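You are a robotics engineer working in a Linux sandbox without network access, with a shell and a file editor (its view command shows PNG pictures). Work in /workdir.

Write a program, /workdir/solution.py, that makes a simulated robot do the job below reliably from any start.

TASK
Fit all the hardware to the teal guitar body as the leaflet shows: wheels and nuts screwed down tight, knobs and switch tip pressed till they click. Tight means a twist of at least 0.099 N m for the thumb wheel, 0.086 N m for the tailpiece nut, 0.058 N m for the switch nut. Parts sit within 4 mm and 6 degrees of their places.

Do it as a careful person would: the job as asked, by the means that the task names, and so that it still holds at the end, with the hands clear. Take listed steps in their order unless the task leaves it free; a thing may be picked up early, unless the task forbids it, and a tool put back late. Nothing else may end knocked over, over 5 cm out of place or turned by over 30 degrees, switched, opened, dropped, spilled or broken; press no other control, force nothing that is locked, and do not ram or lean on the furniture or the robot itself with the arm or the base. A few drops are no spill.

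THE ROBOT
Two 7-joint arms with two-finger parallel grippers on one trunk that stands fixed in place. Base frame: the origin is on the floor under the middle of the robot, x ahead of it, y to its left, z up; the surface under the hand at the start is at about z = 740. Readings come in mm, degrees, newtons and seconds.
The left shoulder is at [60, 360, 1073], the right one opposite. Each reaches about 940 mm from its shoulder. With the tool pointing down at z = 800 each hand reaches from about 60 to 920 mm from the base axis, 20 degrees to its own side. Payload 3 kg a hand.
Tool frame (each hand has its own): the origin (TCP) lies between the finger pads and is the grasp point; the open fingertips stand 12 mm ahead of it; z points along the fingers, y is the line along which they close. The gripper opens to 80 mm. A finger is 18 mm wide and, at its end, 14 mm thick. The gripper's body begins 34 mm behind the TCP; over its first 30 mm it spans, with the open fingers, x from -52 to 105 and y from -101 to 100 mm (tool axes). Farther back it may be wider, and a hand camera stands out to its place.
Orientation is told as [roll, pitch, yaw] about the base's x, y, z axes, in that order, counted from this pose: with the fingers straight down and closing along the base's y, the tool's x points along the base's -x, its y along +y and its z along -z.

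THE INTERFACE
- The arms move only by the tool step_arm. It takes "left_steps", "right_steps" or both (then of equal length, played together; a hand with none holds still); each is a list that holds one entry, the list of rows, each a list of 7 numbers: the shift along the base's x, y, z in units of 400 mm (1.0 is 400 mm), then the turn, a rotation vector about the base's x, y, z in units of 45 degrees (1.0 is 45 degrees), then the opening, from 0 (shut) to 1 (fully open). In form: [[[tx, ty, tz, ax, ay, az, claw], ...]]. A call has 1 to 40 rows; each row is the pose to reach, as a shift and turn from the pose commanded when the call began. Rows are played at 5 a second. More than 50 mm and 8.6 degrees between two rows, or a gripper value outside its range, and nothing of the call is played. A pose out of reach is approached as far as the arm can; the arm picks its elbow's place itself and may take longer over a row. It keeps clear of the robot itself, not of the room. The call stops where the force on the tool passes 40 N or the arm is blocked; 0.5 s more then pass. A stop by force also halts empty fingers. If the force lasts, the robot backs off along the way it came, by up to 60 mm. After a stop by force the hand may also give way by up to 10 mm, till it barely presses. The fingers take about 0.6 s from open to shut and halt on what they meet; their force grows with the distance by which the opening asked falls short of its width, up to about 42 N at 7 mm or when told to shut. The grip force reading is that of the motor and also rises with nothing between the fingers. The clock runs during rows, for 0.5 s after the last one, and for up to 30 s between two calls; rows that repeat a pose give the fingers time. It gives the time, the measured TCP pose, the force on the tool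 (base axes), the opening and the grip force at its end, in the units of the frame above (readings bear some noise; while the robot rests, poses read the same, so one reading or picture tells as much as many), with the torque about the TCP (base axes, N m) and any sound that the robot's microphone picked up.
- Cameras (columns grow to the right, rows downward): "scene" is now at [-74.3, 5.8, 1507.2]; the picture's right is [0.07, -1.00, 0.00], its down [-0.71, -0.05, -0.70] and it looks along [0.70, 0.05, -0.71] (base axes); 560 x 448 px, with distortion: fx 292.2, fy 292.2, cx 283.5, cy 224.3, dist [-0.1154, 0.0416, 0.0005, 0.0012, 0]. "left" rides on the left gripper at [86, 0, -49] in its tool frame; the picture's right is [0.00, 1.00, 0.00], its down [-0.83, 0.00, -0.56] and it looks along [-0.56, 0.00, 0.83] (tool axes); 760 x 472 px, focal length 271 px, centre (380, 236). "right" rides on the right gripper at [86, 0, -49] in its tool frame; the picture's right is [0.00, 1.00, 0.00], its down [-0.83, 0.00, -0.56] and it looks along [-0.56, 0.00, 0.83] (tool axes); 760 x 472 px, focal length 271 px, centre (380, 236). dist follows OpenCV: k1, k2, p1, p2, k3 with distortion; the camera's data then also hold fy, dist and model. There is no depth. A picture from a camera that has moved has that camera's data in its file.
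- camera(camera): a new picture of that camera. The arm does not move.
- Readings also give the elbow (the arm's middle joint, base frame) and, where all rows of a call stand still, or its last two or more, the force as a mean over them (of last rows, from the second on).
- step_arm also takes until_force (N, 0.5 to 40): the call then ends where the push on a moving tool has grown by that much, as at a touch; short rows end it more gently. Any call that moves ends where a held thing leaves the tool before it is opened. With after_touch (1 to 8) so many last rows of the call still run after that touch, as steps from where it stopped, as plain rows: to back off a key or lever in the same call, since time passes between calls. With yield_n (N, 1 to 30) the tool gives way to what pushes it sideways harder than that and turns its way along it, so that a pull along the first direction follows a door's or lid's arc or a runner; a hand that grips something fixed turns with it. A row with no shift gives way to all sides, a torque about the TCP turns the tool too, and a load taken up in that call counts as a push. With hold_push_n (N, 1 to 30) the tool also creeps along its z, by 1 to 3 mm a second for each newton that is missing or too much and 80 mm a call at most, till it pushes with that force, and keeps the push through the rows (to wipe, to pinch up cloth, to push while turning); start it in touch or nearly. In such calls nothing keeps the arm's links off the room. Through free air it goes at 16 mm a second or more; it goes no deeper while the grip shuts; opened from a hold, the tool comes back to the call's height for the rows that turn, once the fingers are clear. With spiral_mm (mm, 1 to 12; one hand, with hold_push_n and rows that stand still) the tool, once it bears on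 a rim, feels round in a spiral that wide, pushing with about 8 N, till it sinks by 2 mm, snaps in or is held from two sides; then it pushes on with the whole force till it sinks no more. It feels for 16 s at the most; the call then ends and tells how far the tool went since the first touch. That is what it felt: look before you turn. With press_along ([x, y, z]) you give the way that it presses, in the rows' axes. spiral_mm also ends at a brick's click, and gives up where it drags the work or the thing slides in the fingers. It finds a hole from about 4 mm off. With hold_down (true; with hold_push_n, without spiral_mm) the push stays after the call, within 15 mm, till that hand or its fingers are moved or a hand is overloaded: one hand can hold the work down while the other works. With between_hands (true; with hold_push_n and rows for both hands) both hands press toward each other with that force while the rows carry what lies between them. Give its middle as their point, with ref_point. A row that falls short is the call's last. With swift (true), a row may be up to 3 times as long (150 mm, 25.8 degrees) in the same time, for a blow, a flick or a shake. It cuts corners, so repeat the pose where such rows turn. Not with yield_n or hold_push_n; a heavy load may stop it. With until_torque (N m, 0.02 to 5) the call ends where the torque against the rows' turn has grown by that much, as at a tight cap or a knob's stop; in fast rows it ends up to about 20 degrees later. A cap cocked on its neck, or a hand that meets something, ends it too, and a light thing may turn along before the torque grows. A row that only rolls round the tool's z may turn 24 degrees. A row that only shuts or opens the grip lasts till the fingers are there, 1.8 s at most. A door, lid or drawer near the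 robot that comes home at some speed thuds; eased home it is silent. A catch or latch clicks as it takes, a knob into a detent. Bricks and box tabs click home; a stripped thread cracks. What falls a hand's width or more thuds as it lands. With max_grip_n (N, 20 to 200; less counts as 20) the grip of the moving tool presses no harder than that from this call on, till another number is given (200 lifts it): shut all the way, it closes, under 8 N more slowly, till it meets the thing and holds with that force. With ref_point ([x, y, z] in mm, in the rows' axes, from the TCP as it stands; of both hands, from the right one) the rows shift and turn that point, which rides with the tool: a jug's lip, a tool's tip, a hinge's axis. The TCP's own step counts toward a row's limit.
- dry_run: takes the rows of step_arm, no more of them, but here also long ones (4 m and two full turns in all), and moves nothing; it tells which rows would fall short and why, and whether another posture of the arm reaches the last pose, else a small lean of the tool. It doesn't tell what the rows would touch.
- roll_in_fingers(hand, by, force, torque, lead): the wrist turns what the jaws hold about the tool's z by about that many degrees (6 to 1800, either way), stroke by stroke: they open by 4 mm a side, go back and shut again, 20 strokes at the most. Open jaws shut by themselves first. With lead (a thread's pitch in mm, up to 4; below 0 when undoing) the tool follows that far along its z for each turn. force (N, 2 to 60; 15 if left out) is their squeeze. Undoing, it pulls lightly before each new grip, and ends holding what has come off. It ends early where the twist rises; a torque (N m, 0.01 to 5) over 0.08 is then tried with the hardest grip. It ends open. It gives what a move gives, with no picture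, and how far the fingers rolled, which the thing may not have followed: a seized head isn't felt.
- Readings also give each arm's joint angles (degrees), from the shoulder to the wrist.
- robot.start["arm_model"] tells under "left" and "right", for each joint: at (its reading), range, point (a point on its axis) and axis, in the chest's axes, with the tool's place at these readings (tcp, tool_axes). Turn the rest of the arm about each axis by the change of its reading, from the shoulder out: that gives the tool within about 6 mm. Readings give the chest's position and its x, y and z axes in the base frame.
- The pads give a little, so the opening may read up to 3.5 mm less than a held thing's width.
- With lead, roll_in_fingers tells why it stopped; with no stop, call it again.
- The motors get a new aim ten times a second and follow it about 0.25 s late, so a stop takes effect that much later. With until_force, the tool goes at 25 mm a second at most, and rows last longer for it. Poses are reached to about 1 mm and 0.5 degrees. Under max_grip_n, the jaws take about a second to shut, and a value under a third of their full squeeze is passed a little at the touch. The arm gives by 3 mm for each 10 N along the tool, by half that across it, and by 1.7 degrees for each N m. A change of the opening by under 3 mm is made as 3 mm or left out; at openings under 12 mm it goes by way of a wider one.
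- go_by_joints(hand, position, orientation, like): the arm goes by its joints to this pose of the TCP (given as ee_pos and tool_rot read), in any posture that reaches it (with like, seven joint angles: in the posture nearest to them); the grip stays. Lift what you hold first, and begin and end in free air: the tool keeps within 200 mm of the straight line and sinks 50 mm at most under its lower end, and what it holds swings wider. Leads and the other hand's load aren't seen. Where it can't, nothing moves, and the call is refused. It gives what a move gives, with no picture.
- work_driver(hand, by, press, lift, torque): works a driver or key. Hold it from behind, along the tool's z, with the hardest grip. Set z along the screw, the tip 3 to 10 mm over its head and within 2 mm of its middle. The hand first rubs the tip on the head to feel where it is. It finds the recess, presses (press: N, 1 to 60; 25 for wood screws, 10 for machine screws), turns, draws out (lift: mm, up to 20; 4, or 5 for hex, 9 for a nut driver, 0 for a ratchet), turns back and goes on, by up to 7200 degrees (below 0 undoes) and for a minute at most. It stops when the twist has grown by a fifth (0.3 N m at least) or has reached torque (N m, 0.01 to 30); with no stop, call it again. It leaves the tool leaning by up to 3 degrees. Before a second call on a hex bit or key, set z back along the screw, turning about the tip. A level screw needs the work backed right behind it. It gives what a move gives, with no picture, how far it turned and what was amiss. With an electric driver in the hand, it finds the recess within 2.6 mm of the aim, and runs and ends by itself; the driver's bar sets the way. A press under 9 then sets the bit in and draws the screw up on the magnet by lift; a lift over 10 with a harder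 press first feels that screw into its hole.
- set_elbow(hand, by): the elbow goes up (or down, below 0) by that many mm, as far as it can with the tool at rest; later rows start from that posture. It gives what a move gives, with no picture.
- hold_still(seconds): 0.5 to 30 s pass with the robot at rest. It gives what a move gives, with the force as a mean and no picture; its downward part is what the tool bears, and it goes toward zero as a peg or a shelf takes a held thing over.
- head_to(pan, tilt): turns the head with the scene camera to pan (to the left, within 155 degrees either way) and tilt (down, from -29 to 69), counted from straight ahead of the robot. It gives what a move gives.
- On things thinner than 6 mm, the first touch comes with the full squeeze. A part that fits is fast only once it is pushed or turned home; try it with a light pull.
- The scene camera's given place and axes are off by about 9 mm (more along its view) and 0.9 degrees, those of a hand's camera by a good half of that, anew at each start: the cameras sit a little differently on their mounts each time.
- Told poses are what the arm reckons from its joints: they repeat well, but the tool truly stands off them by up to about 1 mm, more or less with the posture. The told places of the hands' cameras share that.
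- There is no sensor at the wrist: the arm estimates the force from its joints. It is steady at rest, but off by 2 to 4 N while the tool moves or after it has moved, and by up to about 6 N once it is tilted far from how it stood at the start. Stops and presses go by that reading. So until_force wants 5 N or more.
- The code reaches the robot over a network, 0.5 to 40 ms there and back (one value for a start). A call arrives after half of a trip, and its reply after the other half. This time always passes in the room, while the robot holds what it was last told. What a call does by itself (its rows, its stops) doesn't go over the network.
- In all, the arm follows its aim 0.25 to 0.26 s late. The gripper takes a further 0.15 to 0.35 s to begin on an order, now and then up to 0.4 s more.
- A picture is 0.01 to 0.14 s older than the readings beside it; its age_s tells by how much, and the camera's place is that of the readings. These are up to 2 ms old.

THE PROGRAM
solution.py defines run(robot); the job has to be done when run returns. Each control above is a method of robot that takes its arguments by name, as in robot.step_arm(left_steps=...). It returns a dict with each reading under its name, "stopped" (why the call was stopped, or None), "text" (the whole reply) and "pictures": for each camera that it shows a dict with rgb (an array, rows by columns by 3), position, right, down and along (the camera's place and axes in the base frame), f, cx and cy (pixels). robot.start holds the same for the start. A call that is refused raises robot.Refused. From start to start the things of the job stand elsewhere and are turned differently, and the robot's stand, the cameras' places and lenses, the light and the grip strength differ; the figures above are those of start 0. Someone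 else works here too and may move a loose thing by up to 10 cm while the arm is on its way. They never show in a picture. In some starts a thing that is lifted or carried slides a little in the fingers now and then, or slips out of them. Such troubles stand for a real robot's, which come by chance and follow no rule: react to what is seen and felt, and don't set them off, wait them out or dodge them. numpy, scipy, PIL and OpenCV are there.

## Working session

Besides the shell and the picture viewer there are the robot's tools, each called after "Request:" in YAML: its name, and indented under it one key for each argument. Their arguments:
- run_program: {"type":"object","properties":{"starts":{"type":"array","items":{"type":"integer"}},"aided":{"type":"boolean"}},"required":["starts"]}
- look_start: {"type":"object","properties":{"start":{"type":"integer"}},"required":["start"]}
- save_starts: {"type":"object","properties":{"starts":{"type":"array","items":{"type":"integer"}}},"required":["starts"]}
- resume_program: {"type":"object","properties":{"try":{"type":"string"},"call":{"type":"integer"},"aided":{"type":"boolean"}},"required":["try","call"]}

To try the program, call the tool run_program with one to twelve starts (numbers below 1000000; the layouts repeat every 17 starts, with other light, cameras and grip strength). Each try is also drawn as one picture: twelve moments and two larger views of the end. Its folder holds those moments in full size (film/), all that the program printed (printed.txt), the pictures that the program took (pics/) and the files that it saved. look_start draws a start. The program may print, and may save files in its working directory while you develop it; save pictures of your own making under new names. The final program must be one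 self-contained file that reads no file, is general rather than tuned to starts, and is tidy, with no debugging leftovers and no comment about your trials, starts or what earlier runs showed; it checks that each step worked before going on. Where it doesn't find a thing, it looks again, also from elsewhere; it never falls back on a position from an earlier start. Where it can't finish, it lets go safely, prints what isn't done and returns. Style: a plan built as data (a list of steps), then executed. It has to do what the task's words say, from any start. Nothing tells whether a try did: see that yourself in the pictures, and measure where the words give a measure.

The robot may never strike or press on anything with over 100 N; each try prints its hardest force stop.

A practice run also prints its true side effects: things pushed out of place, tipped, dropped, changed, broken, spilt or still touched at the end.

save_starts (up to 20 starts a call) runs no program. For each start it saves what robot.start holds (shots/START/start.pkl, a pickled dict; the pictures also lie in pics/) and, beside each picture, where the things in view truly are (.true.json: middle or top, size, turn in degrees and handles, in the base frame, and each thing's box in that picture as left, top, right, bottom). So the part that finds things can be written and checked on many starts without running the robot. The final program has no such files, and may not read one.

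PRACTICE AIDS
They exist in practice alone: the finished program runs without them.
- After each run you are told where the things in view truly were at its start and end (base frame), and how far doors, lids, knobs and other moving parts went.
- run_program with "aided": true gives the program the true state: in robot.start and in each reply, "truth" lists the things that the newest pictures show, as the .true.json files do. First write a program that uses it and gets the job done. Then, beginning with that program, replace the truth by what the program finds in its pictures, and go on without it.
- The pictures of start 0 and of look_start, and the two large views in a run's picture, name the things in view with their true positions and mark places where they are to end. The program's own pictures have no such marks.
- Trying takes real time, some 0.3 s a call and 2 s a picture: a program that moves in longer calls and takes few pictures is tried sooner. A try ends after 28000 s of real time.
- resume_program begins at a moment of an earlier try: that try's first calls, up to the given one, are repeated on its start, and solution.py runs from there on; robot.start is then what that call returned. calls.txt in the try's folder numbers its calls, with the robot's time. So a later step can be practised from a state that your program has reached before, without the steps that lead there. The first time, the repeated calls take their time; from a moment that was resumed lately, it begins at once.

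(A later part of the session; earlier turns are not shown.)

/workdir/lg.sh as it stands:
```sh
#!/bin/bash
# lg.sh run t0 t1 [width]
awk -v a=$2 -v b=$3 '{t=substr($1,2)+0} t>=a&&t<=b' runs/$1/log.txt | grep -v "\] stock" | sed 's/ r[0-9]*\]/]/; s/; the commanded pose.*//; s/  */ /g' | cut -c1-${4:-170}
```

Request:
run_program:
  starts: [0,1,2,3,4,5,6,7,8,9,11,12]
  aided: true

```text
start 0: the program ran to its end; ended at 879 s after 562 calls; force stops 0; side effects: none; picture: runs/022_start0/film.png
truly, at the start (base frame, mm): guitar body middle [620.0, 81.0, 775.0], turned 90.0 degrees; gold pickup middle [765.0, 524.0, 755.0], turned -18.0 degrees; pickup ring middle [745.0, 356.0, 744.0], turned 104.0 degrees; black pickup middle [929.0, 378.0, 755.0], turned 4.0 degrees; pickup ring middle [559.0, 343.0, 744.0], turned 142.0 degrees; guitar bridge middle [845.0, 345.0, 747.0], turned -7.0 degrees; tailpiece middle [636.0, 486.0, 746.0], turned 162.0 degrees; switch ring middle [638.0, -309.0, 759.0], turned -78.0 degrees; thumb wheel middle [545.0, -201.0, 744.0], turned 77.0 degrees; tailpiece nut middle [688.0, -189.0, 745.0], turned -15.0 degrees; thumb wheel middle [819.0, -275.0, 744.0], turned 132.0 degrees; tailpiece nut middle [704.0, -250.0, 745.0], turned 51.0 degrees; cream knob middle [615.0, -177.0, 748.0], turned 106.0 degrees; cream knob middle [490.0, -150.0, 748.0], turned -121.0 degrees; black knob middle [491.0, -362.0, 748.0], turned 21.0 degrees; black knob middle [781.0, -217.0, 748.0], turned 64.0 degrees
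truly, at the end (base frame, mm): guitar body middle [620.0, 81.0, 775.0], turned 90.0 degrees; gold pickup middle [765.0, 524.0, 755.0], turned -18.0 degrees; pickup ring middle [745.0, 356.0, 744.0], turned 104.0 degrees; black pickup middle [929.0, 378.0, 755.0], turned 4.0 degrees; pickup ring middle [559.0, 343.0, 744.0], turned 142.0 degrees; guitar bridge middle [620.0, 21.0, 800.0], turned -91.0 degrees; tailpiece middle [620.0, -30.0, 791.0], turned 89.0 degrees; switch ring middle [638.0, -309.0, 759.0], turned -78.0 degrees; thumb wheel middle [582.0, 21.0, 789.0], turned 125.0 degrees; tailpiece nut middle [688.0, -189.0, 745.0], turned -15.0 degrees; thumb wheel middle [656.0, 21.0, 789.0], turned -162.0 degrees; tailpiece nut middle [704.0, -250.0, 745.0], turned 51.0 degrees; cream knob middle [615.0, -177.0, 748.0], turned 106.0 degrees; cream knob middle [490.0, -150.0, 748.0], turned -121.0 degrees; black knob middle [491.0, -362.0, 748.0], turned 21.0 degrees; black knob middle [781.0, -217.0, 748.0], turned 64.0 degrees
[135] tailpiece: the tailpiece has left the fingers; looking again
[225] thumb wheel: the thumb wheel has left the fingers; looking again
[500] thumb wheel: no thumb wheel is in sight; looking again
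[610] thumb wheel: the thumb wheel has left the fingers; looking again
[822] bridge: the bridge has left the fingers; looking again
[879] Not done: tailpiece nut, tailpiece nut, black pickup, gold pickup, pickup ring, pickup ring, switch ring, switch nut, switch tip, cream knob, cream knob, black knob, black knob

start 1: the program ran to its end; ended at 839 s after 456 calls; force stops 0; side effects: none; picture: runs/022_start1/film.png
truly, at the start (base frame, mm): guitar body middle [653.0, 75.0, 775.0], turned -87.0 degrees; gold pickup middle [535.0, 333.0, 755.0], turned -172.0 degrees; pickup ring middle [634.0, 384.0, 744.0], turned 140.0 degrees; black pickup middle [684.0, 542.0, 755.0], turned -55.0 degrees; pickup ring middle [727.0, 438.0, 744.0], turned -4.0 degrees; guitar bridge middle [834.0, 491.0, 747.0], turned -142.0 degrees; tailpiece middle [926.0, 437.0, 746.0], turned -7.0 degrees; switch ring middle [595.0, -329.0, 759.0], turned -119.0 degrees; thumb wheel middle [655.0, -215.0, 744.0], turned -124.0 degrees; tailpiece nut middle [694.0, -296.0, 745.0], turned 150.0 degrees; thumb wheel middle [685.0, -168.0, 744.0], turned -98.0 degrees; tailpiece nut middle [508.0, -284.0, 745.0], turned 171.0 degrees; cream knob middle [751.0, -278.0, 748.0], turned -29.0 degrees; cream knob middle [901.0, -244.0, 748.0], turned -82.0 degrees; black knob middle [799.0, -271.0, 748.0], turned 4.0 degrees; black knob middle [567.0, -192.0, 748.0], turned 171.0 degrees
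truly, at the end (base frame, mm): guitar body middle [652.0, 75.0, 775.0], turned -87.0 degrees; gold pickup middle [535.0, 333.0, 755.0], turned -172.0 degrees; pickup ring middle [634.0, 384.0, 744.0], turned 140.0 degrees; black pickup middle [684.0, 542.0, 755.0], turned -55.0 degrees; pickup ring middle [727.0, 438.0, 744.0], turned -4.0 degrees; guitar bridge middle [834.0, 491.0, 747.0], turned -142.0 degrees; tailpiece middle [926.0, 437.0, 746.0], turned -7.0 degrees; switch ring middle [595.0, -329.0, 759.0], turned -119.0 degrees; thumb wheel middle [687.0, 137.0, 789.0], turned 74.0 degrees; tailpiece nut middle [694.0, -296.0, 745.0], turned 150.0 degrees; thumb wheel middle [613.0, 133.0, 789.0], turned -176.0 degrees; tailpiece nut middle [508.0, -284.0, 745.0], turned 171.0 degrees; cream knob middle [751.0, -278.0, 748.0], turned -29.0 degrees; cream knob middle [901.0, -244.0, 748.0], turned -82.0 degrees; black knob middle [799.0, -271.0, 748.0], turned 4.0 degrees; black knob middle [567.0, -192.0, 748.0], turned 171.0 degrees
[524] thumb wheel: the thumb wheel does not take its thread; looking again
[839] Not done: tailpiece, bridge, tailpiece nut, tailpiece nut, black pickup, gold pickup, pickup ring, pickup ring, switch ring, switch nut, switch tip, cream knob, cream knob, black knob, black knob

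start 2: the simulator could not run this start; take another

start 3: the program ran to its end; ended at 718 s after 486 calls; force stops 0; side effects: none; picture: runs/022_start3/film.png
truly, at the start (base frame, mm): guitar body middle [497.0, -20.0, 775.0], turned -91.0 degrees; gold pickup middle [421.0, 232.0, 755.0], turned -155.0 degrees; pickup ring middle [523.0, 453.0, 744.0], turned -2.0 degrees; black pickup middle [343.0, 373.0, 755.0], turned 61.0 degrees; pickup ring middle [470.0, 352.0, 744.0], turned -74.0 degrees; guitar bridge middle [687.0, 244.0, 747.0], turned -68.0 degrees; tailpiece middle [671.0, 340.0, 746.0], turned 52.0 degrees; switch ring middle [430.0, -417.0, 759.0], turned -81.0 degrees; thumb wheel middle [725.0, -464.0, 744.0], turned 95.0 degrees; tailpiece nut middle [559.0, -434.0, 745.0], turned -154.0 degrees; thumb wheel middle [352.0, -336.0, 744.0], turned -75.0 degrees; tailpiece nut middle [603.0, -379.0, 745.0], turned -18.0 degrees; cream knob middle [416.0, -268.0, 748.0], turned -99.0 degrees; cream knob middle [362.0, -401.0, 748.0], turned -24.0 degrees; black knob middle [525.0, -297.0, 748.0], turned 83.0 degrees; black knob middle [712.0, -347.0, 748.0], turned -19.0 degrees
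truly, at the end (base frame, mm): guitar body middle [497.0, -20.0, 775.0], turned -91.0 degrees; gold pickup middle [421.0, 232.0, 755.0], turned -155.0 degrees; pickup ring middle [523.0, 453.0, 744.0], turned -2.0 degrees; black pickup middle [343.0, 373.0, 755.0], turned 61.0 degrees; pickup ring middle [470.0, 352.0, 744.0], turned -74.0 degrees; guitar bridge middle [687.0, 244.0, 747.0], turned -68.0 degrees; tailpiece middle [671.0, 340.0, 746.0], turned 52.0 degrees; switch ring middle [430.0, -417.0, 759.0], turned -81.0 degrees; thumb wheel middle [725.0, -464.0, 744.0], turned 95.0 degrees; tailpiece nut middle [559.0, -434.0, 745.0], turned -154.0 degrees; thumb wheel middle [352.0, -336.0, 744.0], turned -75.0 degrees; tailpiece nut middle [603.0, -379.0, 745.0], turned -18.0 degrees; cream knob middle [402.0, 19.0, 793.0], turned -128.0 degrees; cream knob middle [411.0, 97.0, 793.0], turned 19.0 degrees; black knob middle [374.0, 64.0, 793.0], turned 53.0 degrees; black knob middle [400.0, 137.0, 793.0], turned -126.0 degrees
[451] black knob: the black knob has left the fingers; looking again
[718] Not done: tailpiece, thumb wheel, thumb wheel, bridge, tailpiece nut, tailpiece nut, black pickup, gold pickup, pickup ring, pickup ring, switch ring, switch nut, switch tip

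start 4: the program ran to its end; ended at 2678 s after 1909 calls; force stops 1, the hardest at 48 N; side effects: none; picture: runs/022_start4/film.png
truly, at the start (base frame, mm): guitar body middle [495.0, 6.0, 775.0], turned -84.0 degrees; gold pickup middle [557.0, 365.0, 755.0], turned 154.0 degrees; pickup ring middle [385.0, 276.0, 744.0], turned 93.0 degrees; black pickup middle [405.0, 350.0, 755.0], turned -92.0 degrees; pickup ring middle [434.0, 481.0, 744.0], turned -106.0 degrees; guitar bridge middle [773.0, 388.0, 747.0], turned 43.0 degrees; tailpiece middle [782.0, 163.0, 746.0], turned 107.0 degrees; switch ring middle [405.0, -399.0, 759.0], turned -79.0 degrees; thumb wheel middle [494.0, -247.0, 744.0], turned -55.0 degrees; tailpiece nut middle [382.0, -281.0, 745.0], turned -139.0 degrees; thumb wheel middle [539.0, -422.0, 744.0], turned 138.0 degrees; tailpiece nut middle [447.0, -285.0, 745.0], turned 139.0 degrees; cream knob middle [476.0, -377.0, 748.0], turned -112.0 degrees; cream knob middle [618.0, -384.0, 748.0], turned 16.0 degrees; black knob middle [555.0, -327.0, 748.0], turned 90.0 degrees; black knob middle [615.0, -254.0, 748.0], turned 81.0 degrees
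truly, at the end (base frame, mm): guitar body middle [575.0, 7.0, 775.0], turned -87.0 degrees; gold pickup middle [581.0, -70.0, 781.0], turned 93.0 degrees; pickup ring middle [381.0, 277.0, 744.0], turned 91.0 degrees; black pickup middle [575.0, 12.0, 781.0], turned -87.0 degrees; pickup ring middle [434.0, 481.0, 744.0], turned -106.0 degrees; guitar bridge middle [773.0, 388.0, 747.0], turned 43.0 degrees; tailpiece middle [586.0, 237.0, 749.0], turned 71.0 degrees; switch ring middle [405.0, -399.0, 759.0], turned -79.0 degrees; thumb wheel middle [494.0, -247.0, 744.0], turned -55.0 degrees; tailpiece nut middle [611.0, 121.0, 807.0], turned 66.0 degrees; thumb wheel middle [539.0, -422.0, 744.0], turned 138.0 degrees; tailpiece nut middle [447.0, -285.0, 745.0], turned 139.0 degrees; cream knob middle [478.0, 41.0, 793.0], turned -142.0 degrees; cream knob middle [618.0, -384.0, 748.0], turned 16.0 degrees; black knob middle [447.0, 83.0, 793.0], turned 78.0 degrees; black knob middle [485.0, 9.0, 790.0], turned 60.0 degrees
[162] tailpiece: the tailpiece has left the fingers; looking again
[1080] tailpiece: the tailpiece could not be picked up; looking again
[2021] tailpiece: the tailpiece could not be picked up; looking again
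[2021] FAILED the tailpiece could not be fitted
[2048] tailpiece nut: the tailpiece nut has left the fingers; looking again
[2168] tailpiece nut: the right hand was stopped as it turned; looking again
[2204] tailpiece nut: the tailpiece nut is not on its thread; looking again
[2204] FAILED the tailpiece nut could not be fitted
[2226] black pickup: the black pickup has left the fingers; looking again
[2327] gold pickup: the gold pickup has left the fingers; looking again
[2432] cream knob: the cream knob has left the fingers; looking again
[2546] black knob: the black knob has left the fingers; looking again
[2678] Not done: tailpiece, thumb wheel, thumb wheel, bridge, tailpiece nut, tailpiece nut, pickup ring, pickup ring, switch ring, switch nut, switch tip, cream knob, black knob

start 5: the program ran to its end; ended at 1104 s after 711 calls; force stops 0; side effects: none; picture: runs/022_start5/film.png
truly, at the start (base frame, mm): guitar body middle [462.0, -63.0, 775.0], turned -88.0 degrees; gold pickup middle [326.0, 305.0, 755.0], turned -27.0 degrees; pickup ring middle [580.0, 403.0, 744.0], turned -11.0 degrees; black pickup middle [415.0, 202.0, 755.0], turned -1.0 degrees; pickup ring middle [464.0, 321.0, 744.0], turned 92.0 degrees; guitar bridge middle [679.0, 197.0, 747.0], turned 144.0 degrees; tailpiece middle [602.0, 222.0, 746.0], turned 1.0 degrees; switch ring middle [359.0, -366.0, 759.0], turned -112.0 degrees; thumb wheel middle [279.0, -168.0, 744.0], turned -179.0 degrees; tailpiece nut middle [498.0, -309.0, 745.0], turned -37.0 degrees; thumb wheel middle [505.0, -401.0, 744.0], turned -144.0 degrees; tailpiece nut middle [456.0, -372.0, 745.0], turned 156.0 degrees; cream knob middle [295.0, -384.0, 748.0], turned -135.0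 degrees; cream knob middle [711.0, -509.0, 748.0], turned 102.0 degrees; black knob middle [624.0, -503.0, 748.0], turned 160.0 degrees; black knob middle [397.0, -300.0, 748.0], turned -57.0 degrees
truly, at the end (base frame, mm): guitar body middle [462.0, -63.0, 775.0], turned -88.0 degrees; gold pickup middle [326.0, 305.0, 755.0], turned -27.0 degrees; pickup ring middle [580.0, 403.0, 744.0], turned -11.0 degrees; black pickup middle [415.0, 202.0, 755.0], turned -1.0 degrees; pickup ring middle [464.0, 321.0, 744.0], turned 92.0 degrees; guitar bridge middle [461.0, -3.0, 800.0], turned 92.0 degrees; tailpiece middle [602.0, 222.0, 746.0], turned 1.0 degrees; switch ring middle [359.0, -366.0, 759.0], turned -112.0 degrees; thumb wheel middle [498.0, -2.0, 789.0], turned 78.0 degrees; tailpiece nut middle [498.0, -309.0, 745.0], turned -37.0 degrees; thumb wheel middle [424.0, -4.0, 789.0], turned -63.0 degrees; tailpiece nut middle [456.0, -372.0, 745.0], turned 156.0 degrees; cream knob middle [295.0, -384.0, 748.0], turned -135.0 degrees; cream knob middle [711.0, -509.0, 748.0], turned 102.0 degrees; black knob middle [565.0, -376.0, 748.0], turned 157.0 degrees; black knob middle [358.0, 90.0, 793.0], turned -100.0 degrees
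[133] thumb wheel: the thumb wheel has left the fingers; looking again
[415] thumb wheel: the thumb wheel has left the fingers; looking again
[629] bridge: the bridge has left the fingers; looking again
[815] switch tip: the switch tip has left the fingers; looking again
[992] black knob: the black knob has left the fingers; looking again
[1104] Not done: tailpiece, tailpiece nut, tailpiece nut, black pickup, gold pickup, pickup ring, pickup ring, switch ring, switch nut, cream knob, cream knob, black knob

start 6: the program ran to its end; ended at 2705 s after 1859 calls; force stops 0; side effects: none; picture: runs/022_start6/film.png
truly, at the start (base frame, mm): guitar body middle [478.0, -62.0, 775.0], turned -91.0 degrees; gold pickup middle [395.0, 270.0, 755.0], turned 12.0 degrees; pickup ring middle [454.0, 359.0, 744.0], turned 90.0 degrees; black pickup middle [322.0, 393.0, 755.0], turned -76.0 degrees; pickup ring middle [638.0, 287.0, 744.0], turned 142.0 degrees; guitar bridge middle [521.0, 233.0, 747.0], turned 127.0 degrees; tailpiece middle [753.0, 271.0, 746.0], turned -108.0 degrees; switch ring middle [376.0, -453.0, 759.0], turned -73.0 degrees; thumb wheel middle [477.0, -303.0, 744.0], turned 18.0 degrees; tailpiece nut middle [338.0, -311.0, 745.0], turned 111.0 degrees; thumb wheel middle [328.0, -513.0, 744.0], turned 4.0 degrees; tailpiece nut middle [268.0, -101.0, 745.0], turned 128.0 degrees; cream knob middle [286.0, -203.0, 748.0], turned 92.0 degrees; cream knob middle [452.0, -416.0, 748.0], turned -104.0 degrees; black knob middle [345.0, -368.0, 748.0], turned -64.0 degrees; black knob middle [673.0, -420.0, 748.0], turned -40.0 degrees
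truly, at the end (base frame, mm): guitar body middle [478.0, -63.0, 775.0], turned -91.0 degrees; gold pickup middle [395.0, 270.0, 755.0], turned 12.0 degrees; pickup ring middle [454.0, 359.0, 744.0], turned 90.0 degrees; black pickup middle [322.0, 393.0, 755.0], turned -76.0 degrees; pickup ring middle [638.0, 287.0, 744.0], turned 142.0 degrees; guitar bridge middle [521.0, 233.0, 747.0], turned 127.0 degrees; tailpiece middle [482.0, 48.0, 791.0], turned -91.0 degrees; switch ring middle [376.0, -453.0, 759.0], turned -73.0 degrees; thumb wheel middle [477.0, -303.0, 744.0], turned 18.0 degrees; tailpiece nut middle [523.0, 48.0, 802.0], turned -41.0 degrees; thumb wheel middle [328.0, -513.0, 744.0], turned 4.0 degrees; tailpiece nut middle [605.0, -106.0, 751.0], turned -8.0 degrees; cream knob middle [286.0, -203.0, 748.0], turned 92.0 degrees; cream knob middle [452.0, -416.0, 748.0], turned -104.0 degrees; black knob middle [345.0, -368.0, 748.0], turned -64.0 degrees; black knob middle [673.0, -420.0, 748.0], turned -40.0 degrees
[488] tailpiece nut: the fingers did not get hold of the tailpiece nut; looking again
[1616] tailpiece nut: the tailpiece nut could not be picked up; looking again
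[2544] tailpiece nut: no tailpiece nut is in sight; looking again
[2697] tailpiece nut: no tailpiece nut is in sight; looking again
[2697] Stopping: the tailpiece nut could not be fitted.
[2705] Not done: thumb wheel, thumb wheel, bridge, tailpiece nut, black pickup, gold pickup, pickup ring, pickup ring, switch ring, switch nut, switch tip, cream knob, cream knob, black knob, black knob

start 7: the program ran to its end; ended at 1014 s after 644 calls; force stops 0; side effects: none; picture: runs/022_start7/film.png
truly, at the start (base frame, mm): guitar body middle [565.0, -18.0, 775.0], turned -90.0 degrees; gold pickup middle [427.0, 273.0, 755.0], turned 110.0 degrees; pickup ring middle [707.0, 370.0, 744.0], turned 87.0 degrees; black pickup middle [573.0, 395.0, 755.0], turned 4.0 degrees; pickup ring middle [435.0, 429.0, 744.0], turned 99.0 degrees; guitar bridge middle [592.0, 238.0, 747.0], turned 48.0 degrees; tailpiece middle [769.0, 274.0, 746.0], turned 158.0 degrees; switch ring middle [569.0, -323.0, 759.0], turned -99.0 degrees; thumb wheel middle [456.0, -364.0, 744.0], turned 19.0 degrees; tailpiece nut middle [628.0, -292.0, 745.0], turned -121.0 degrees; thumb wheel middle [387.0, -422.0, 744.0], turned -19.0 degrees; tailpiece nut middle [466.0, -246.0, 745.0], turned 122.0 degrees; cream knob middle [505.0, -410.0, 748.0], turned -173.0 degrees; cream knob middle [480.0, -471.0, 748.0], turned -114.0 degrees; black knob middle [412.0, -268.0, 748.0], turned -20.0 degrees; black knob middle [642.0, -450.0, 748.0], turned 74.0 degrees
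truly, at the end (base frame, mm): guitar body middle [565.0, -18.0, 775.0], turned -90.0 degrees; gold pickup middle [427.0, 273.0, 755.0], turned 110.0 degrees; pickup ring middle [707.0, 370.0, 744.0], turned 87.0 degrees; black pickup middle [573.0, 395.0, 755.0], turned 4.0 degrees; pickup ring middle [435.0, 429.0, 744.0], turned 99.0 degrees; guitar bridge middle [592.0, 238.0, 747.0], turned 48.0 degrees; tailpiece middle [769.0, 274.0, 746.0], turned 158.0 degrees; switch ring middle [652.0, -138.0, 783.0], turned 173.0 degrees; thumb wheel middle [456.0, -364.0, 744.0], turned 19.0 degrees; tailpiece nut middle [628.0, -292.0, 745.0], turned -121.0 degrees; thumb wheel middle [387.0, -422.0, 744.0], turned -19.0 degrees; tailpiece nut middle [466.0, -246.0, 745.0], turned 122.0 degrees; cream knob middle [505.0, -410.0, 748.0], turned -173.0 degrees; cream knob middle [480.0, -471.0, 748.0], turned -114.0 degrees; black knob middle [412.0, -268.0, 748.0], turned -20.0 degrees; black knob middle [642.0, -450.0, 748.0], turned 74.0 degrees
[571] switch nut: the switch nut does not take its thread; looking again
[1014] Not done: tailpiece, thumb wheel, thumb wheel, bridge, tailpiece nut, tailpiece nut, black pickup, gold pickup, pickup ring, pickup ring, cream knob, cream knob, black knob, black knob

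start 8: the program ran to its end; ended at 1306 s after 868 calls; force stops 2, the hardest at 40 N; side effects: none; picture: runs/022_start8/film.png
truly, at the start (base frame, mm): guitar body middle [439.0, -26.0, 775.0], turned -92.0 degrees; gold pickup middle [748.0, 284.0, 755.0], turned 106.0 degrees; pickup ring middle [710.0, 172.0, 744.0], turned -54.0 degrees; black pickup middle [319.0, 340.0, 755.0], turned -170.0 degrees; pickup ring middle [388.0, 230.0, 744.0], turned -81.0 degrees; guitar bridge middle [502.0, 226.0, 747.0], turned -86.0 degrees; tailpiece middle [593.0, 247.0, 746.0], turned -179.0 degrees; switch ring middle [382.0, -470.0, 759.0], turned -88.0 degrees; thumb wheel middle [344.0, -278.0, 744.0], turned -70.0 degrees; tailpiece nut middle [639.0, -408.0, 745.0], turned -68.0 degrees; thumb wheel middle [584.0, -473.0, 744.0], turned -122.0 degrees; tailpiece nut middle [368.0, -371.0, 745.0], turned -164.0 degrees; cream knob middle [447.0, -460.0, 748.0], turned -141.0 degrees; cream knob middle [649.0, -477.0, 748.0], turned 84.0 degrees; black knob middle [560.0, -290.0, 748.0], turned -83.0 degrees; black knob middle [507.0, -480.0, 748.0], turned -174.0 degrees
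truly, at the end (base frame, mm): guitar body middle [439.0, -27.0, 775.0], turned -92.0 degrees; gold pickup middle [437.0, -104.0, 781.0], turned -92.0 degrees; pickup ring middle [438.0, -104.0, 786.0], turned 88.0 degrees; black pickup middle [440.0, -22.0, 781.0], turned 87.0 degrees; pickup ring middle [441.0, -22.0, 786.0], turned -93.0 degrees; guitar bridge middle [502.0, 226.0, 747.0], turned -86.0 degrees; tailpiece middle [593.0, 247.0, 746.0], turned -179.0 degrees; switch ring middle [452.0, -313.0, 741.0], turned -30.0 degrees; thumb wheel middle [344.0, -278.0, 744.0], turned -70.0 degrees; tailpiece nut middle [639.0, -408.0, 745.0], turned -68.0 degrees; thumb wheel middle [584.0, -473.0, 744.0], turned -122.0 degrees; tailpiece nut middle [368.0, -371.0, 745.0], turned -164.0 degrees; cream knob middle [447.0, -460.0, 748.0], turned -141.0 degrees; cream knob middle [649.0, -477.0, 748.0], turned 84.0 degrees; black knob middle [560.0, -290.0, 748.0], turned -83.0 degrees; black knob middle [507.0, -480.0, 748.0], turned -174.0 degrees
[153] black pickup: the black pickup has left the fingers; looking again
[239] gold pickup: the gold pickup has left the fingers; looking again
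[289] gold pickup: no way is clear for the right hand; looking again
[553] pickup ring: the pickup ring has left the fingers; looking again
[646] pickup ring: the pickup ring has left the fingers; looking again
[771] switch ring: the switch ring has left the fingers; looking again
[836] switch ring: the switch ring has left the fingers; looking again
[890] switch ring: the switch ring has left the fingers; looking again
[890] FAILED the switch ring could not be fitted
[906] switch nut: the switch nut has left the fingers; looking again
[1163] switch tip: the switch tip has left the fingers; looking again
[1306] Not done: tailpiece, thumb wheel, thumb wheel, bridge, tailpiece nut, tailpiece nut, switch ring, cream knob, cream knob, black knob, black knob

start 9: the program ran to its end; ended at 3810 s after 2355 calls; force stops 0; side effects: gb knob3 on the floor; picture: runs/022_start9/film.png
truly, at the start (base frame, mm): guitar body middle [551.0, 7.0, 775.0], turned -85.0 degrees; gold pickup middle [463.0, 392.0, 755.0], turned 29.0 degrees; pickup ring middle [617.0, 263.0, 744.0], turned -91.0 degrees; black pickup middle [420.0, 251.0, 755.0], turned 89.0 degrees; pickup ring middle [599.0, 440.0, 744.0], turned 42.0 degrees; guitar bridge middle [769.0, 415.0, 747.0], turned -38.0 degrees; tailpiece middle [700.0, 396.0, 746.0], turned -4.0 degrees; switch ring middle [625.0, -338.0, 759.0], turned -108.0 degrees; thumb wheel middle [540.0, -352.0, 744.0], turned 126.0 degrees; tailpiece nut middle [698.0, -441.0, 745.0], turned 137.0 degrees; thumb wheel middle [476.0, -305.0, 744.0], turned -42.0 degrees; tailpiece nut middle [465.0, -415.0, 745.0], turned -147.0 degrees; cream knob middle [458.0, -357.0, 748.0], turned 69.0 degrees; cream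 knob middle [481.0, -234.0, 748.0], turned 175.0 degrees; black knob middle [647.0, -405.0, 748.0], turned 170.0 degrees; black knob middle [559.0, -287.0, 748.0], turned 101.0 degrees
truly, at the end (base frame, mm): guitar body middle [550.0, 8.0, 775.0], turned -85.0 degrees; gold pickup middle [463.0, 392.0, 755.0], turned 29.0 degrees; pickup ring middle [617.0, 263.0, 744.0], turned -91.0 degrees; black pickup middle [420.0, 251.0, 755.0], turned 89.0 degrees; pickup ring middle [599.0, 440.0, 744.0], turned 42.0 degrees; guitar bridge middle [769.0, 415.0, 747.0], turned -38.0 degrees; tailpiece middle [541.0, 119.0, 791.0], turned -85.0 degrees; switch ring middle [625.0, -338.0, 759.0], turned -108.0 degrees; thumb wheel middle [540.0, -352.0, 744.0], turned 126.0 degrees; tailpiece nut middle [501.0, 116.0, 802.0], turned 130.0 degrees; thumb wheel middle [476.0, -305.0, 744.0], turned -42.0 degrees; tailpiece nut middle [465.0, -415.0, 745.0], turned -147.0 degrees; cream knob middle [453.0, 38.0, 793.0], turned 59.0 degrees; cream knob middle [454.0, 116.0, 793.0], turned 142.0 degrees; black knob middle [420.0, 79.0, 793.0], turned 156.0 degrees; switch nut middle [663.0, -269.0, 744.0], turned -42.0 degrees
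[135] tailpiece: the tailpiece has left the fingers; looking again
[189] tailpiece: the tailpiece has left the fingers; looking again
[310] tailpiece nut: the tailpiece nut has left the fingers; looking again
[518] cream knob: the cream knob has left the fingers; looking again
[667] cream knob: the cream knob has left the fingers; looking again
[814] black knob: the black knob has left the fingers; looking again
[1850] black knob: the black knob could not be picked up; looking again
[2933] black knob: the black knob could not be picked up; looking again
[3794] black knob: the black knob could not be picked up; looking again
[3794] FAILED the black knob could not be fitted
[3810] Not done: thumb wheel, thumb wheel, bridge, tailpiece nut, black pickup, gold pickup, pickup ring, pickup ring, switch ring, switch nut, switch tip, black knob

start 11: the program ran to its end; ended at 999 s after 618 calls; force stops 0; side effects: none; picture: runs/022_start11/film.png
truly, at the start (base frame, mm): guitar body middle [665.0, 82.0, 775.0], turned -90.0 degrees; gold pickup middle [604.0, 338.0, 755.0], turned -75.0 degrees; pickup ring middle [734.0, 351.0, 744.0], turned 80.0 degrees; black pickup middle [609.0, 508.0, 755.0], turned 159.0 degrees; pickup ring middle [523.0, 456.0, 744.0], turned 164.0 degrees; guitar bridge middle [679.0, 420.0, 747.0], turned 87.0 degrees; tailpiece middle [818.0, 442.0, 746.0], turned -124.0 degrees; switch ring middle [611.0, -304.0, 759.0], turned -104.0 degrees; thumb wheel middle [637.0, -364.0, 744.0], turned 18.0 degrees; tailpiece nut middle [594.0, -238.0, 745.0], turned -152.0 degrees; thumb wheel middle [675.0, -232.0, 744.0], turned 18.0 degrees; tailpiece nut middle [647.0, -148.0, 745.0], turned -125.0 degrees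; cream knob middle [728.0, -154.0, 748.0], turned 60.0 degrees; cream knob middle [541.0, -259.0, 748.0], turned 38.0 degrees; black knob middle [569.0, -150.0, 748.0], turned -179.0 degrees; black knob middle [491.0, -301.0, 748.0], turned 111.0 degrees
truly, at the end (base frame, mm): guitar body middle [680.0, 79.0, 775.0], turned -94.0 degrees; gold pickup middle [604.0, 338.0, 755.0], turned -75.0 degrees; pickup ring middle [707.0, 220.0, 788.0], turned 84.0 degrees; black pickup middle [681.0, 83.0, 781.0], turned 86.0 degrees; pickup ring middle [682.0, 83.0, 786.0], turned 86.0 degrees; guitar bridge middle [679.0, 420.0, 747.0], turned 87.0 degrees; tailpiece middle [818.0, 442.0, 746.0], turned -124.0 degrees; switch ring middle [758.0, -49.0, 783.0], turned 25.0 degrees; thumb wheel middle [676.0, 4.0, 770.0], turned 79.0 degrees; tailpiece nut middle [594.0, -238.0, 745.0], turned -152.0 degrees; thumb wheel middle [722.0, 136.0, 789.0], turned -151.0 degrees; tailpiece nut middle [647.0, -148.0, 745.0], turned -125.0 degrees; cream knob middle [683.0, -58.0, 779.0], turned 86.0 degrees; cream knob middle [601.0, 201.0, 793.0], turned -13.0 degrees; black knob middle [562.0, 169.0, 793.0], turned 146.0 degrees; black knob middle [516.0, -121.0, 748.0], turned 99.0 degrees
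[134] thumb wheel: the thumb wheel has left the fingers; looking again
[412] black pickup: the black pickup has left the fingers; looking again
[556] pickup ring: the pickup ring has left the fingers; looking again
[637] switch ring: the switch ring has left the fingers; looking again
[744] cream knob: the cream knob has left the fingers; looking again
[882] black knob: the black knob has left the fingers; looking again
[999] Not done: tailpiece, thumb wheel, bridge, tailpiece nut, tailpiece nut, gold pickup, pickup ring, switch nut, switch tip, cream knob, black knob

start 12: the program ran to its end; ended at 1510 s after 969 calls; force stops 0; side effects: none; picture: runs/022_start12/film.png
truly, at the start (base frame, mm): guitar body middle [574.0, -3.0, 775.0], turned -93.0 degrees; gold pickup middle [474.0, 449.0, 755.0], turned -87.0 degrees; pickup ring middle [717.0, 394.0, 744.0], turned -29.0 degrees; black pickup middle [451.0, 375.0, 755.0], turned -85.0 degrees; pickup ring middle [574.0, 305.0, 744.0], turned -16.0 degrees; guitar bridge middle [828.0, 236.0, 747.0], turned -37.0 degrees; tailpiece middle [841.0, 322.0, 746.0], turned 91.0 degrees; switch ring middle [579.0, -373.0, 759.0], turned -78.0 degrees; thumb wheel middle [382.0, -25.0, 744.0], turned -138.0 degrees; tailpiece nut middle [634.0, -364.0, 745.0], turned 91.0 degrees; thumb wheel middle [400.0, -266.0, 744.0], turned 121.0 degrees; tailpiece nut middle [556.0, -284.0, 745.0], turned 114.0 degrees; cream knob middle [473.0, -384.0, 748.0], turned 35.0 degrees; cream knob middle [747.0, -411.0, 748.0], turned 12.0 degrees; black knob middle [520.0, -424.0, 748.0], turned 3.0 degrees; black knob middle [450.0, -244.0, 748.0], turned -156.0 degrees
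truly, at the end (base frame, mm): guitar body middle [574.0, -3.0, 775.0], turned -93.0 degrees; gold pickup middle [571.0, -80.0, 781.0], turned 87.0 degrees; pickup ring middle [573.0, 283.0, 744.0], turned -30.0 degrees; black pickup middle [451.0, 375.0, 755.0], turned -85.0 degrees; pickup ring middle [432.0, 255.0, 744.0], turned 120.0 degrees; guitar bridge middle [828.0, 236.0, 747.0], turned -37.0 degrees; tailpiece middle [580.0, 108.0, 791.0], turned 87.0 degrees; switch ring middle [655.0, -128.0, 783.0], turned 75.0 degrees; thumb wheel middle [615.0, 55.0, 789.0], turned 22.0 degrees; tailpiece nut middle [634.0, -364.0, 745.0], turned 91.0 degrees; thumb wheel middle [521.0, -88.0, 786.0], turned -133.0 degrees; tailpiece nut middle [556.0, -284.0, 745.0], turned 114.0 degrees; cream knob middle [473.0, -384.0, 748.0], turned 35.0 degrees; cream knob middle [747.0, -411.0, 748.0], turned 12.0 degrees; black knob middle [520.0, -424.0, 748.0], turned 3.0 degrees; black knob middle [450.0, -244.0, 748.0], turned -156.0 degrees
[128] tailpiece: the tailpiece has left the fingers; looking again
[210] thumb wheel: the thumb wheel has left the fingers; looking again
[406] gold pickup: the gold pickup has left the fingers; looking again
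[618] pickup ring: the pickup ring has left the fingers; looking again
[716] pickup ring: the pickup ring does not go in; looking again
[822] pickup ring: the pickup ring does not go in; looking again
[822] FAILED the pickup ring could not be fitted
[863] switch ring: the switch ring has left the fingers; looking again
[960] switch nut: the switch nut has left the fingers; looking again
[1027] switch nut: the switch nut has left the fingers; looking again
[1284] switch tip: the switch tip has left the fingers; looking again
[1392] switch tip: the switch tip has left the fingers; looking again
[1506] switch tip: the switch tip has left the fingers; looking again
[1506] FAILED the switch tip could not be fitted
[1510] Not done: thumb wheel, bridge, tailpiece nut, tailpiece nut, black pickup, pickup ring, pickup ring, switch tip, cream knob, cream knob, black knob, black knob
```

```bash
cd /workdir
for s in 0 3 4 5 8 9 11 12; do echo == $s; grep -h "DROPPED\|PRINT\|DONE" runs/022_start$s/log.txt | sed 's/ r[0-9]*\]/]/; s/; looking again//; s/has left the fingers/LEFT/; s/  */ /g' | cut -c1-100 | grep -v "Not done" | tr '\n' '|' | cut -c1-1500; echo; done
```

```text
== 0
[134 #64] DROPPED tailpiece [621.8 39.2 837.8 8.9 0.2]|[135 #65] PRINT tailpiece: the tailpiece LEFT|[200 #118] DONE tailpiece|[223 #130] DROPPED thumb wheel [625.3 -32.1 838. 48.8 -0.1]|[225 #131] PRINT thumb wheel: the thumb wheel LEFT|[413 #246] DONE thumb wheel|[500 #320] PRINT thumb wheel: no thumb wheel is in sight|[608 #384] DROPPED thumb wheel [655.7 22.1 837. 119.8 0.3]|[610 #385] PRINT thumb wheel: the thumb wheel LEFT|[802 #499] DONE thumb wheel|[820 #510] DROPPED bridge [731.8 183.8 836.7 41. -0.2]|[822 #511] PRINT bridge: the bridge LEFT|[874 #560] DONE bridge|

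== 3
[149 #88] DONE cream knob|[436 #274] DONE cream knob|[451 #283] PRINT black knob: the black knob LEFT|[550 #362] DONE black knob|[713 #484] DONE black knob|

== 4
[160 #85] DROPPED tailpiece [527.5 163.5 837.1 21.3 0.1]|[162 #86] PRINT tailpiece: the tailpiece LEFT|[1080 #778] PRINT tailpiece: the tailpiece could not be picked up|[2021 #1474] PRINT tailpiece: the tailpiece could not be picked up|[2021 #1474] PRINT FAILED the tailpiece could not be fitted|[2021 #1474] DONE tailpiece|[2046 #1486] DROPPED tailpiece nut [471.4 -34. 837.8 -17.8 0.2]|[2048 #1487] PRINT tailpiece nut: the tailpiece nut LEFT|[2168 #1560] PRINT tailpiece nut: the right hand was stopped as it turned|[2204 #1582] PRINT tailpiece nut: the tailpiece nut is not on its thread|[2204 #1582] PRINT FAILED the tailpiece nut could not be fitted|[2204 #1582] DONE tailpiece nut|[2223 #1594] DROPPED black pickup [497.9 165.8 855.5 0.6 0.1]|[2226 #1595] PRINT black pickup: the black pickup LEFT|[2311 #1652] DONE black pickup|[2325 #1662] DROPPED gold pickup [569.2 130.4 855.4 31. 0. ]|[2327 #1663] PRINT gold pickup: the gold pickup LEFT|[2411 #1724] DONE gold pickup|[2430 #1736] DROPPED cream knob [ 476.7 -169. 839.8 -6.4 -0.1]|[2432 #1737] PRINT cream knob: the cream knob LEFT|[2529 #1814] DONE cream knob|[2545 #1824] DROPPED black knob [448.3 82.6 841. -12.2 -0.2]|[2546 #1825] PRINT black knob: the black knob LEFT|[2673 #1907] DONE black knob|

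== 5
[132 #62] DROPPED thumb wheel [499.8 -31.7 836.7 195.7 -0.2]|[133 #63] PRINT thumb wheel: the thumb wheel LEFT|[400 #248] DONE thumb wheel|[413 #258] DROPPED thumb wheel [461.3 -23.3 836.6 0.8 -0.2]|[415 #259] PRINT thumb wheel: the thumb wheel LEFT|[606 #375] DONE thumb wheel|[627 #387] DROPPED bridge [551.5 25.1 836.8 8.9 0. ]|[629 #388] PRINT bridge: the bridge LEFT|[748 #468] DONE bridge|[813 #509] DROPPED switch tip [ 555. -306.4 836.2 -33.7 30.7]|[815 #510] PRINT switch tip: the switch tip LEFT|[974 #621] DONE switch tip|[990 #631] DROPPED black knob [ 525.8 -284.4 840.4 -20.1 -0.2]|[992 #632] PRINT black knob: the black knob LEFT|[1094 #708] DONE black knob|

== 8
[150 #82] DROPPED black pickup [418.7 61.4 854.5 -68.8 20.3]|[153 #83] PRINT black pickup: the black pickup LEFT|[222 #140] DONE black pickup|[237 #150] DROPPED gold pickup [457.4 -75.9 856. -0.9 -1.4]|[239 #151] PRINT gold pickup: the gold pickup LEFT|[289 #190] PRINT gold pickup: no way is clear for the right hand|[495 #321] DONE gold pickup|[550 #354] DROPPED pickup ring [433.9 9.3 839.1 -0.9 -0.2]|[553 #355] PRINT pickup ring: the pickup ring LEFT|[629 #414] DONE pickup ring|[644 #424] DROPPED pickup ring [442.1 -68.5 838.1 2.3 -0.3]|[646 #425] PRINT pickup ring: the pickup ring LEFT|[754 #503] DONE pickup ring|[769 #513] DROPPED switch ring [ 475.1 -257.7 834. 63.4 0.2]|[771 #514] PRINT switch ring: the switch ring LEFT|[836 #558] PRINT switch ring: the switch ring LEFT|[890 #599] PRINT switch ring: the switch ring LEFT|[890 #599] PRINT FAILED the switch ring could not be fitted|[890 #599] DONE switch ring|[904 #609] DROPPED switch nut [ 522. -150.7 837.8 102.9 -0.1]|[906 #610] PRINT switch nut: the switch nut LEFT|[1103 #725] DONE switch nut|[1161 #764] DROPPED switch tip [ 527.3 -203.2 834.2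 65.7 11.5]|[1163 #765] PRINT switch tip: the switch tip LEFT|[1302 #866] DONE switch tip|

== 9
[133 #64] DROPPED tailpiece [628.4 270.5 837.2 48.9 -0.1]|[135 #65] PRINT tailpiece: the tailpiece LEFT|[189 #107] PRINT tailpiece: the tailpiece LEFT|[287 #182] DONE tailpiece|[308 #194] DROPPED tailpiece nut [501.3 115.3 838.4 -40.2 -0.2]|[310 #195] PRINT tailpiece nut: the tailpiece nut LEFT|[497 #310] DONE tailpiece nut|[516 #322] DROPPED cream knob [460.2 -29.7 840. -4.2 -0.1]|[518 #323] PRINT cream knob: the cream knob LEFT|[639 #404] DONE cream knob|[665 #423] DROPPED cream knob [453.6 117.1 839.9 -40.4 -0.3]|[667 #424] PRINT cream knob: the cream knob LEFT|[794 #507] DONE cream knob|[812 #518] DROPPED black knob [479. -73.4 841.3 0.1 0. ]|[814 #519] PRINT black knob: the black knob LEFT|[920 #595] DONE black knob|[1850 #1159] PRINT black knob: the black knob could not be picked up|[2933 #1831] PRINT black knob: the black knob could not be picked up|[3794 #2353] PRINT black knob: the black knob could not be picked up|[3794 #2353] PRINT FAILED the black knob could not be fitted|[3794 #2353] DONE black knob|

== 11
[132 #62] DROPPED thumb wheel [692.9 42.6 837.8 163.6 10.1]|[134 #63] PRINT thumb wheel: the thumb wheel LEFT|[392 #201] DONE thumb wheel|[410 #211] DROPPED black pickup [665.3 85. 854.9 -0.3 0.3]|[412 #212] PRINT black pickup: the black pickup LEFT|[540 #309] DONE black pickup|[554 #319] DROPPED pickup ring [687.1 116.8 838.3 -5.2 -0.1]|[556 #320] PRINT pickup ring: the pickup ring LEFT|[615 #369] DONE pickup ring|[636 #381] DROPPED switch ring [ 722.9 -106.8 832.5 77.6 0.2]|[637 #382] PRINT switch ring: the switch ring LEFT|[727 #439] DONE switch ring|[742 #449] DROPPED cream knob [659.8 38.4 839.7 -12.1 -0.1]|[744 #450] PRINT cream knob: the cream knob LEFT|[861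 #529] DONE cream knob|[880 #540] DROPPED black knob [531.4 -32.4 839.5 -4.5 0.2]|[882 #541] PRINT black knob: the black knob LEFT|[993 #616] DONE black knob|

== 12
[127 #64] DROPPED tailpiece [604.9 130.5 840.2 -2.5 -1.2]|[128 #65] PRINT tailpiece: the tailpiece LEFT|[187 #118] DONE tailpiece|[208 #130] DROPPED thumb wheel [544.4 -51.3 837.8 143.2 -0.1]|[210 #131] PRINT thumb wheel: the thumb wheel LEFT|[387 #243] DONE thumb wheel|[404 #255] DROPPED gold pickup [523.7 184.2 855.3 -0. 0. ]|[406 #256] PRINT gold pickup: the gold pickup LEFT|[600 #374] DONE gold pickup|[616 #384] DROPPED pickup ring [580. 22.6 837.8 -24.5 0.2]|[618 #385] PRINT pickup ring: the pickup ring LEFT|[716 #455] PRINT pickup ring: the pickup ring does not go in|[822 #532] PRINT pickup ring: the pickup ring does not go in|[822 #532] PRINT FAILED the pickup ring could not be fitted|[838 #545] DONE pickup ring|[862 #557] DROPPED switch ring [ 631.8 -202.1 833.6 70.6 0.1]|[863 #558] PRINT switch ring: the switch ring LEFT|[942 #613] DONE switch ring|[958 #623] DROPPED switch nut [ 653.9 -165.1 838.4 78.7 0. ]|[960 #624] PRINT switch nut: the switch nut LEFT|[1027 #666] PRINT switch nut: the switch nut LEFT|[1216 #774] DONE switch nut|[1283 #817] DROPPED switch tip [ 619.6 -240.3 836.4 -19.6 27.6]|[1284 #818] PRINT switch tip: the switch tip LEFT|[1392 #890] PRINT switch tip: the switch tip LEFT|[1506 #966] PRINT switch tip: the switch tip LEFT|[1506 #966] PRINT FAILED the switch tip could not be fitted|[1506 #967] DONE switch tip|
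```

```bash
cd /workdir && for s in 0 1 3 4 5 6 7 8 9 11 12; do tail -1 runs/022_start$s/log.txt; done; ls -la --time-style=full-iso runs/022_start9/log.txt runs/022_start2 2>&1 | tail -8; ./lg.sh 022_start4 160 420 200
```

```text
[879 #562 r2664] real 2663.81
[839 #456 r2565] real 2564.57
[718 #486 r2190] real 2190.39
[2678 #1909 r7322] real 7321.84
[1104 #711 r3577] real 3577.13
[2705 #1859 r7514] real 7513.55
[1014 #644 r3272] real 3271.47
[1306 #868 r3642] real 3641.52
[3810 #2355 r10825] real 10825.04
[999 #618 r3017] real 3016.76
[1510 #969 r4463] real 4463.40
-rw-r--r--  1 agent agent   2872 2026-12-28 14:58:12.129625636 +0000 v040.pkl
-rw-r--r--  1 agent agent 432681 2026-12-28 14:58:12.125595446 +0000 v040.png
-rw-r--r--  1 agent agent   2872 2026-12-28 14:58:28.863164053 +0000 v041.pkl
-rw-r--r--  1 agent agent 417226 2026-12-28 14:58:28.857594695 +0000 v041.png
-rw-r--r--  1 agent agent   2871 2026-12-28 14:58:53.453151510 +0000 v042.pkl
-rw-r--r--  1 agent agent 501670 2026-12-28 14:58:53.449593590 +0000 v042.png
-rw-r--r--  1 agent agent   2872 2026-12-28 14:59:15.226410501 +0000 v043.pkl
-rw-r--r--  1 agent agent 437439 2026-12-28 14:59:15.221592613 +0000 v043.png
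[160 #85] DROPPED tailpiece [527.5 163.5 837.1 21.3 0.1]
[162 #86] PRINT tailpiece: the tailpiece has left the fingers; looking again
[164 #90] look 15 left [505.2 79.5 899.6 0.2 10.2] [ 0 17 31 125 -5 49 34]
[164 #90] body anew [495.9 10.8 782.2] -83.51 0.84
[173 #96] look 16 right [520.1 -58.9 899. -0. 10.1] [ 9 20 24 120 -3 50 34]
[173 #96] body anew [496.6 10.4 782.4] -83.68 0.84
[183 #102] look 17 left [485.1 116.9 836.3 -63. 0. ] [ 9 16 19 139 -12 26 -25]
[183 #102] track [496.1 11. 782.6] -83.50 0.79
[183 #102] in place tailpiece 0.26 [0.4 0. 3.1]
[185 #106] look 18 left [484.6 117. 836.4 -26.6 -0.1] [ 16 16 13 139 -8 25 9]
[185 #106] track [495.9 11.1 782.7] -83.54 0.81
[185 #106] in place tailpiece 0.29 [ 0.6 -0.1 2.8]
[188 #110] look 19 left [485.3 116.8 836.3 45.2 0.2] [ 29 16 1 139 0 26 75]
[188 #110] track [496. 10.7 782.4] -83.53 0.86
[188 #110] in place tailpiece 0.29 [-0.1 0.2 3. ]
[191 #114] look 20 left [493.3 213.5 916.8 0. 9.9] [ 14 3 4 138 4 48 15]
[193 #118] look 21 left [564.3 113.6 889. -0.1 25.1] [ 15 29 9 104 6 70 21]
[202 #122] look 22 left [399.2 460.6 916.5 0.2 9.8] [ -6 -13 -10 157 -7 45 -10]
[204 #126] look 23 left [469.3 360.4 889.3 0. 25. ] [ 2 8 -2 136 0 61 0]
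[214 #130] look 24 left [669.5 461. 916.6 -0.2 10.2] [ -5 27 -5 102 1 61 -10]
[218 #134] look 25 left [698.1 351.8 889.6 0.1 25.1] [ 2 43 -2 79 1 83 0]
[224 #138] look 26 left [668.8 201. 917.3 0. 9.8] [ 12 29 2 100 2 61 13]
[228 #142] look 27 left [698.1 129.2 889.5 0.1 25. ] [15 52 4 64 4 88 18]
[234 #146] look 28 left [399. 200.3 915.8 -0.1 10. ] [ 17 -10 8 154 8 45 18]
[236 #150] look 29 left [469.4 100.8 888.8 -0. 24.9] [ 19 17 10 123 10 62 23]
[248 #156] look 30 right [ 399.4 -339. 916.4 -0.3 9.8] [ -7 -15 11 159 5 46 0]
[252 #160] look 31 right [ 469.7 -438.7 889.5 0.4 25.1] [-14 9 4 135 -5 62 -6]
[258 #164] look 32 right [ 669. -339.8 916.5 -0.1 10.1] [ -6 26 8 104 -4 60 5]
[260 #168] look 33 right [ 697.6 -419.6 889.2 -0.2 25. ] [-8 44 5 78 -5 83 -2]
[267 #172] look 34 right [668.8 -79.4 917. -0.1 9.8] [12 37 14 88 -5 65 27]
[269 #176] look 35 right [ 677.6 -205. 889. 0.2 25. ] [ 3 43 12 80 -2 82 15]
[276 #180] look 36 right [399.8 -79.9 917.2 -0. 10.2] [ 14 0 24 142 8 46 32]
[278 #184] look 37 right [ 469.1 -179.2 888.9 -0. 24.8] [ 5 12 16 130 6 61 17]
[290 #190] look 38 left [505.1 79.8 899.5 0.2 10. ] [ 20 15 11 125 3 49 29]
[290 #190] body anew [496. 10.8 782.2] -83.51 0.84
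[300 #196] look 39 right [520.7 -58.9 898.2 0.3 10. ] [ 11 20 21 120 -2 50 33]
[300 #196] body anew [496.8 10. 782.7] -83.65 0.85
[300 #196] way tailpiece [582.9 240.9 746. ] 0 left Grip(turn=270, pitch=0, skew=0, along=0, room=7, righting=0) None
[313 #203] look 40 left [582.7 240. 794.7 -11.8 0.1] [ 14 27 -1 129 1 24 0]
[313 #203] inspect tailpiece [590.1 232.6 745.9] [ 7.2 -8.3 -0. ] 0.37 [('tailpiece', 0.35), ('bridge', 0.26)]
[317 #208] look 41 left [548.9 290.9 916.6 0.2 10.3] [ 12 9 -5 130 3 51 6]
[319 #212] look 42 left [619.6 191. 889.2 -0.4 24.9] [15 33 0 97 7 75 11]
[327 #216] look 43 left [399.3 459.6 916.7 -0.1 10.1] [ -1 -13 -15 157 -8 46 -9]
[329 #220] look 44 left [469.6 359.7 889.1 0.3 25.1] [ 7 8 -7 136 1 61 0]
[339 #224] look 45 left [669.1 460.5 917.1 -0.1 9.9] [ 2 28 -12 102 5 60 -12]
[341 #228] look 46 left [698.1 351.8 889. 0.1 25. ] [ 6 44 -8 79 5 83 -2]
[346 #232] look 47 left [668.9 199.9 917.1 0. 10.1] [18 29 -4 99 5 62 11]
[348 #236] look 48 left [698.3 128.7 889.1 -0.2 24.7] [18 51 -1 64 8 88 15]
[355 #240] look 49 left [399. 199.9 916.6 0. 10. ] [ 23 -9 1 154 6 45 20]
[357 #244] look 50 left [469.5 99.9 889. 0.5 25.2] [ 25 17 3 123 12 63 22]
[369 #250] look 51 right [ 400. -340.1 916.9 0.2 10.1] [ -5 -15 8 159 4 46 0]
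[371 #254] look 52 right [ 469.4 -440.7 889.7 -0.1 24.9] [-12 8 2 135 -5 61 -6]
[378 #258] look 53 right [ 669. -339.5 916.6 -0.4 10. ] [ -4 26 6 104 -3 60 4]
[380 #262] look 54 right [ 697.9 -419.9 889.1 0.3 25. ] [-7 44 3 78 -4 83 -3]
[386 #266] look 55 right [668.7 -79.7 917.2 -0.2 9.9] [14 36 13 88 -4 65 26]
[389 #270] look 56 right [ 677.8 -205.7 888.9 0.1 25.1] [ 5 43 10 80 -1 82 14]
[395 #274] look 57 right [399.4 -80.6 916.3 -0. 10.1] [ 16 0 22 142 9 46 31]
[397 #278] look 58 right [ 469.1 -179.9 889.4 -0.1 24.9] [ 7 12 14 130 6 62 17]
[408 #284] look 59 left [505.2 79.6 899.1 0.1 10. ] [ 27 15 4 125 6 49 27]
[408 #284] body anew [495.9 10.8 782.1] -83.51 0.85
[419 #290] look 60 right [520.2 -59.1 899.3 -0.2 9.7] [ 13 19 20 120 -2 50 34]
[419 #290] body anew [496.5 10.2 782.4] -83.67 0.86
[419 #290] way tailpiece [582.8 241.9 746. ] 0 left Grip(turn=270, pitch=0, skew=0, along=0, room=7, righting=0) None
```

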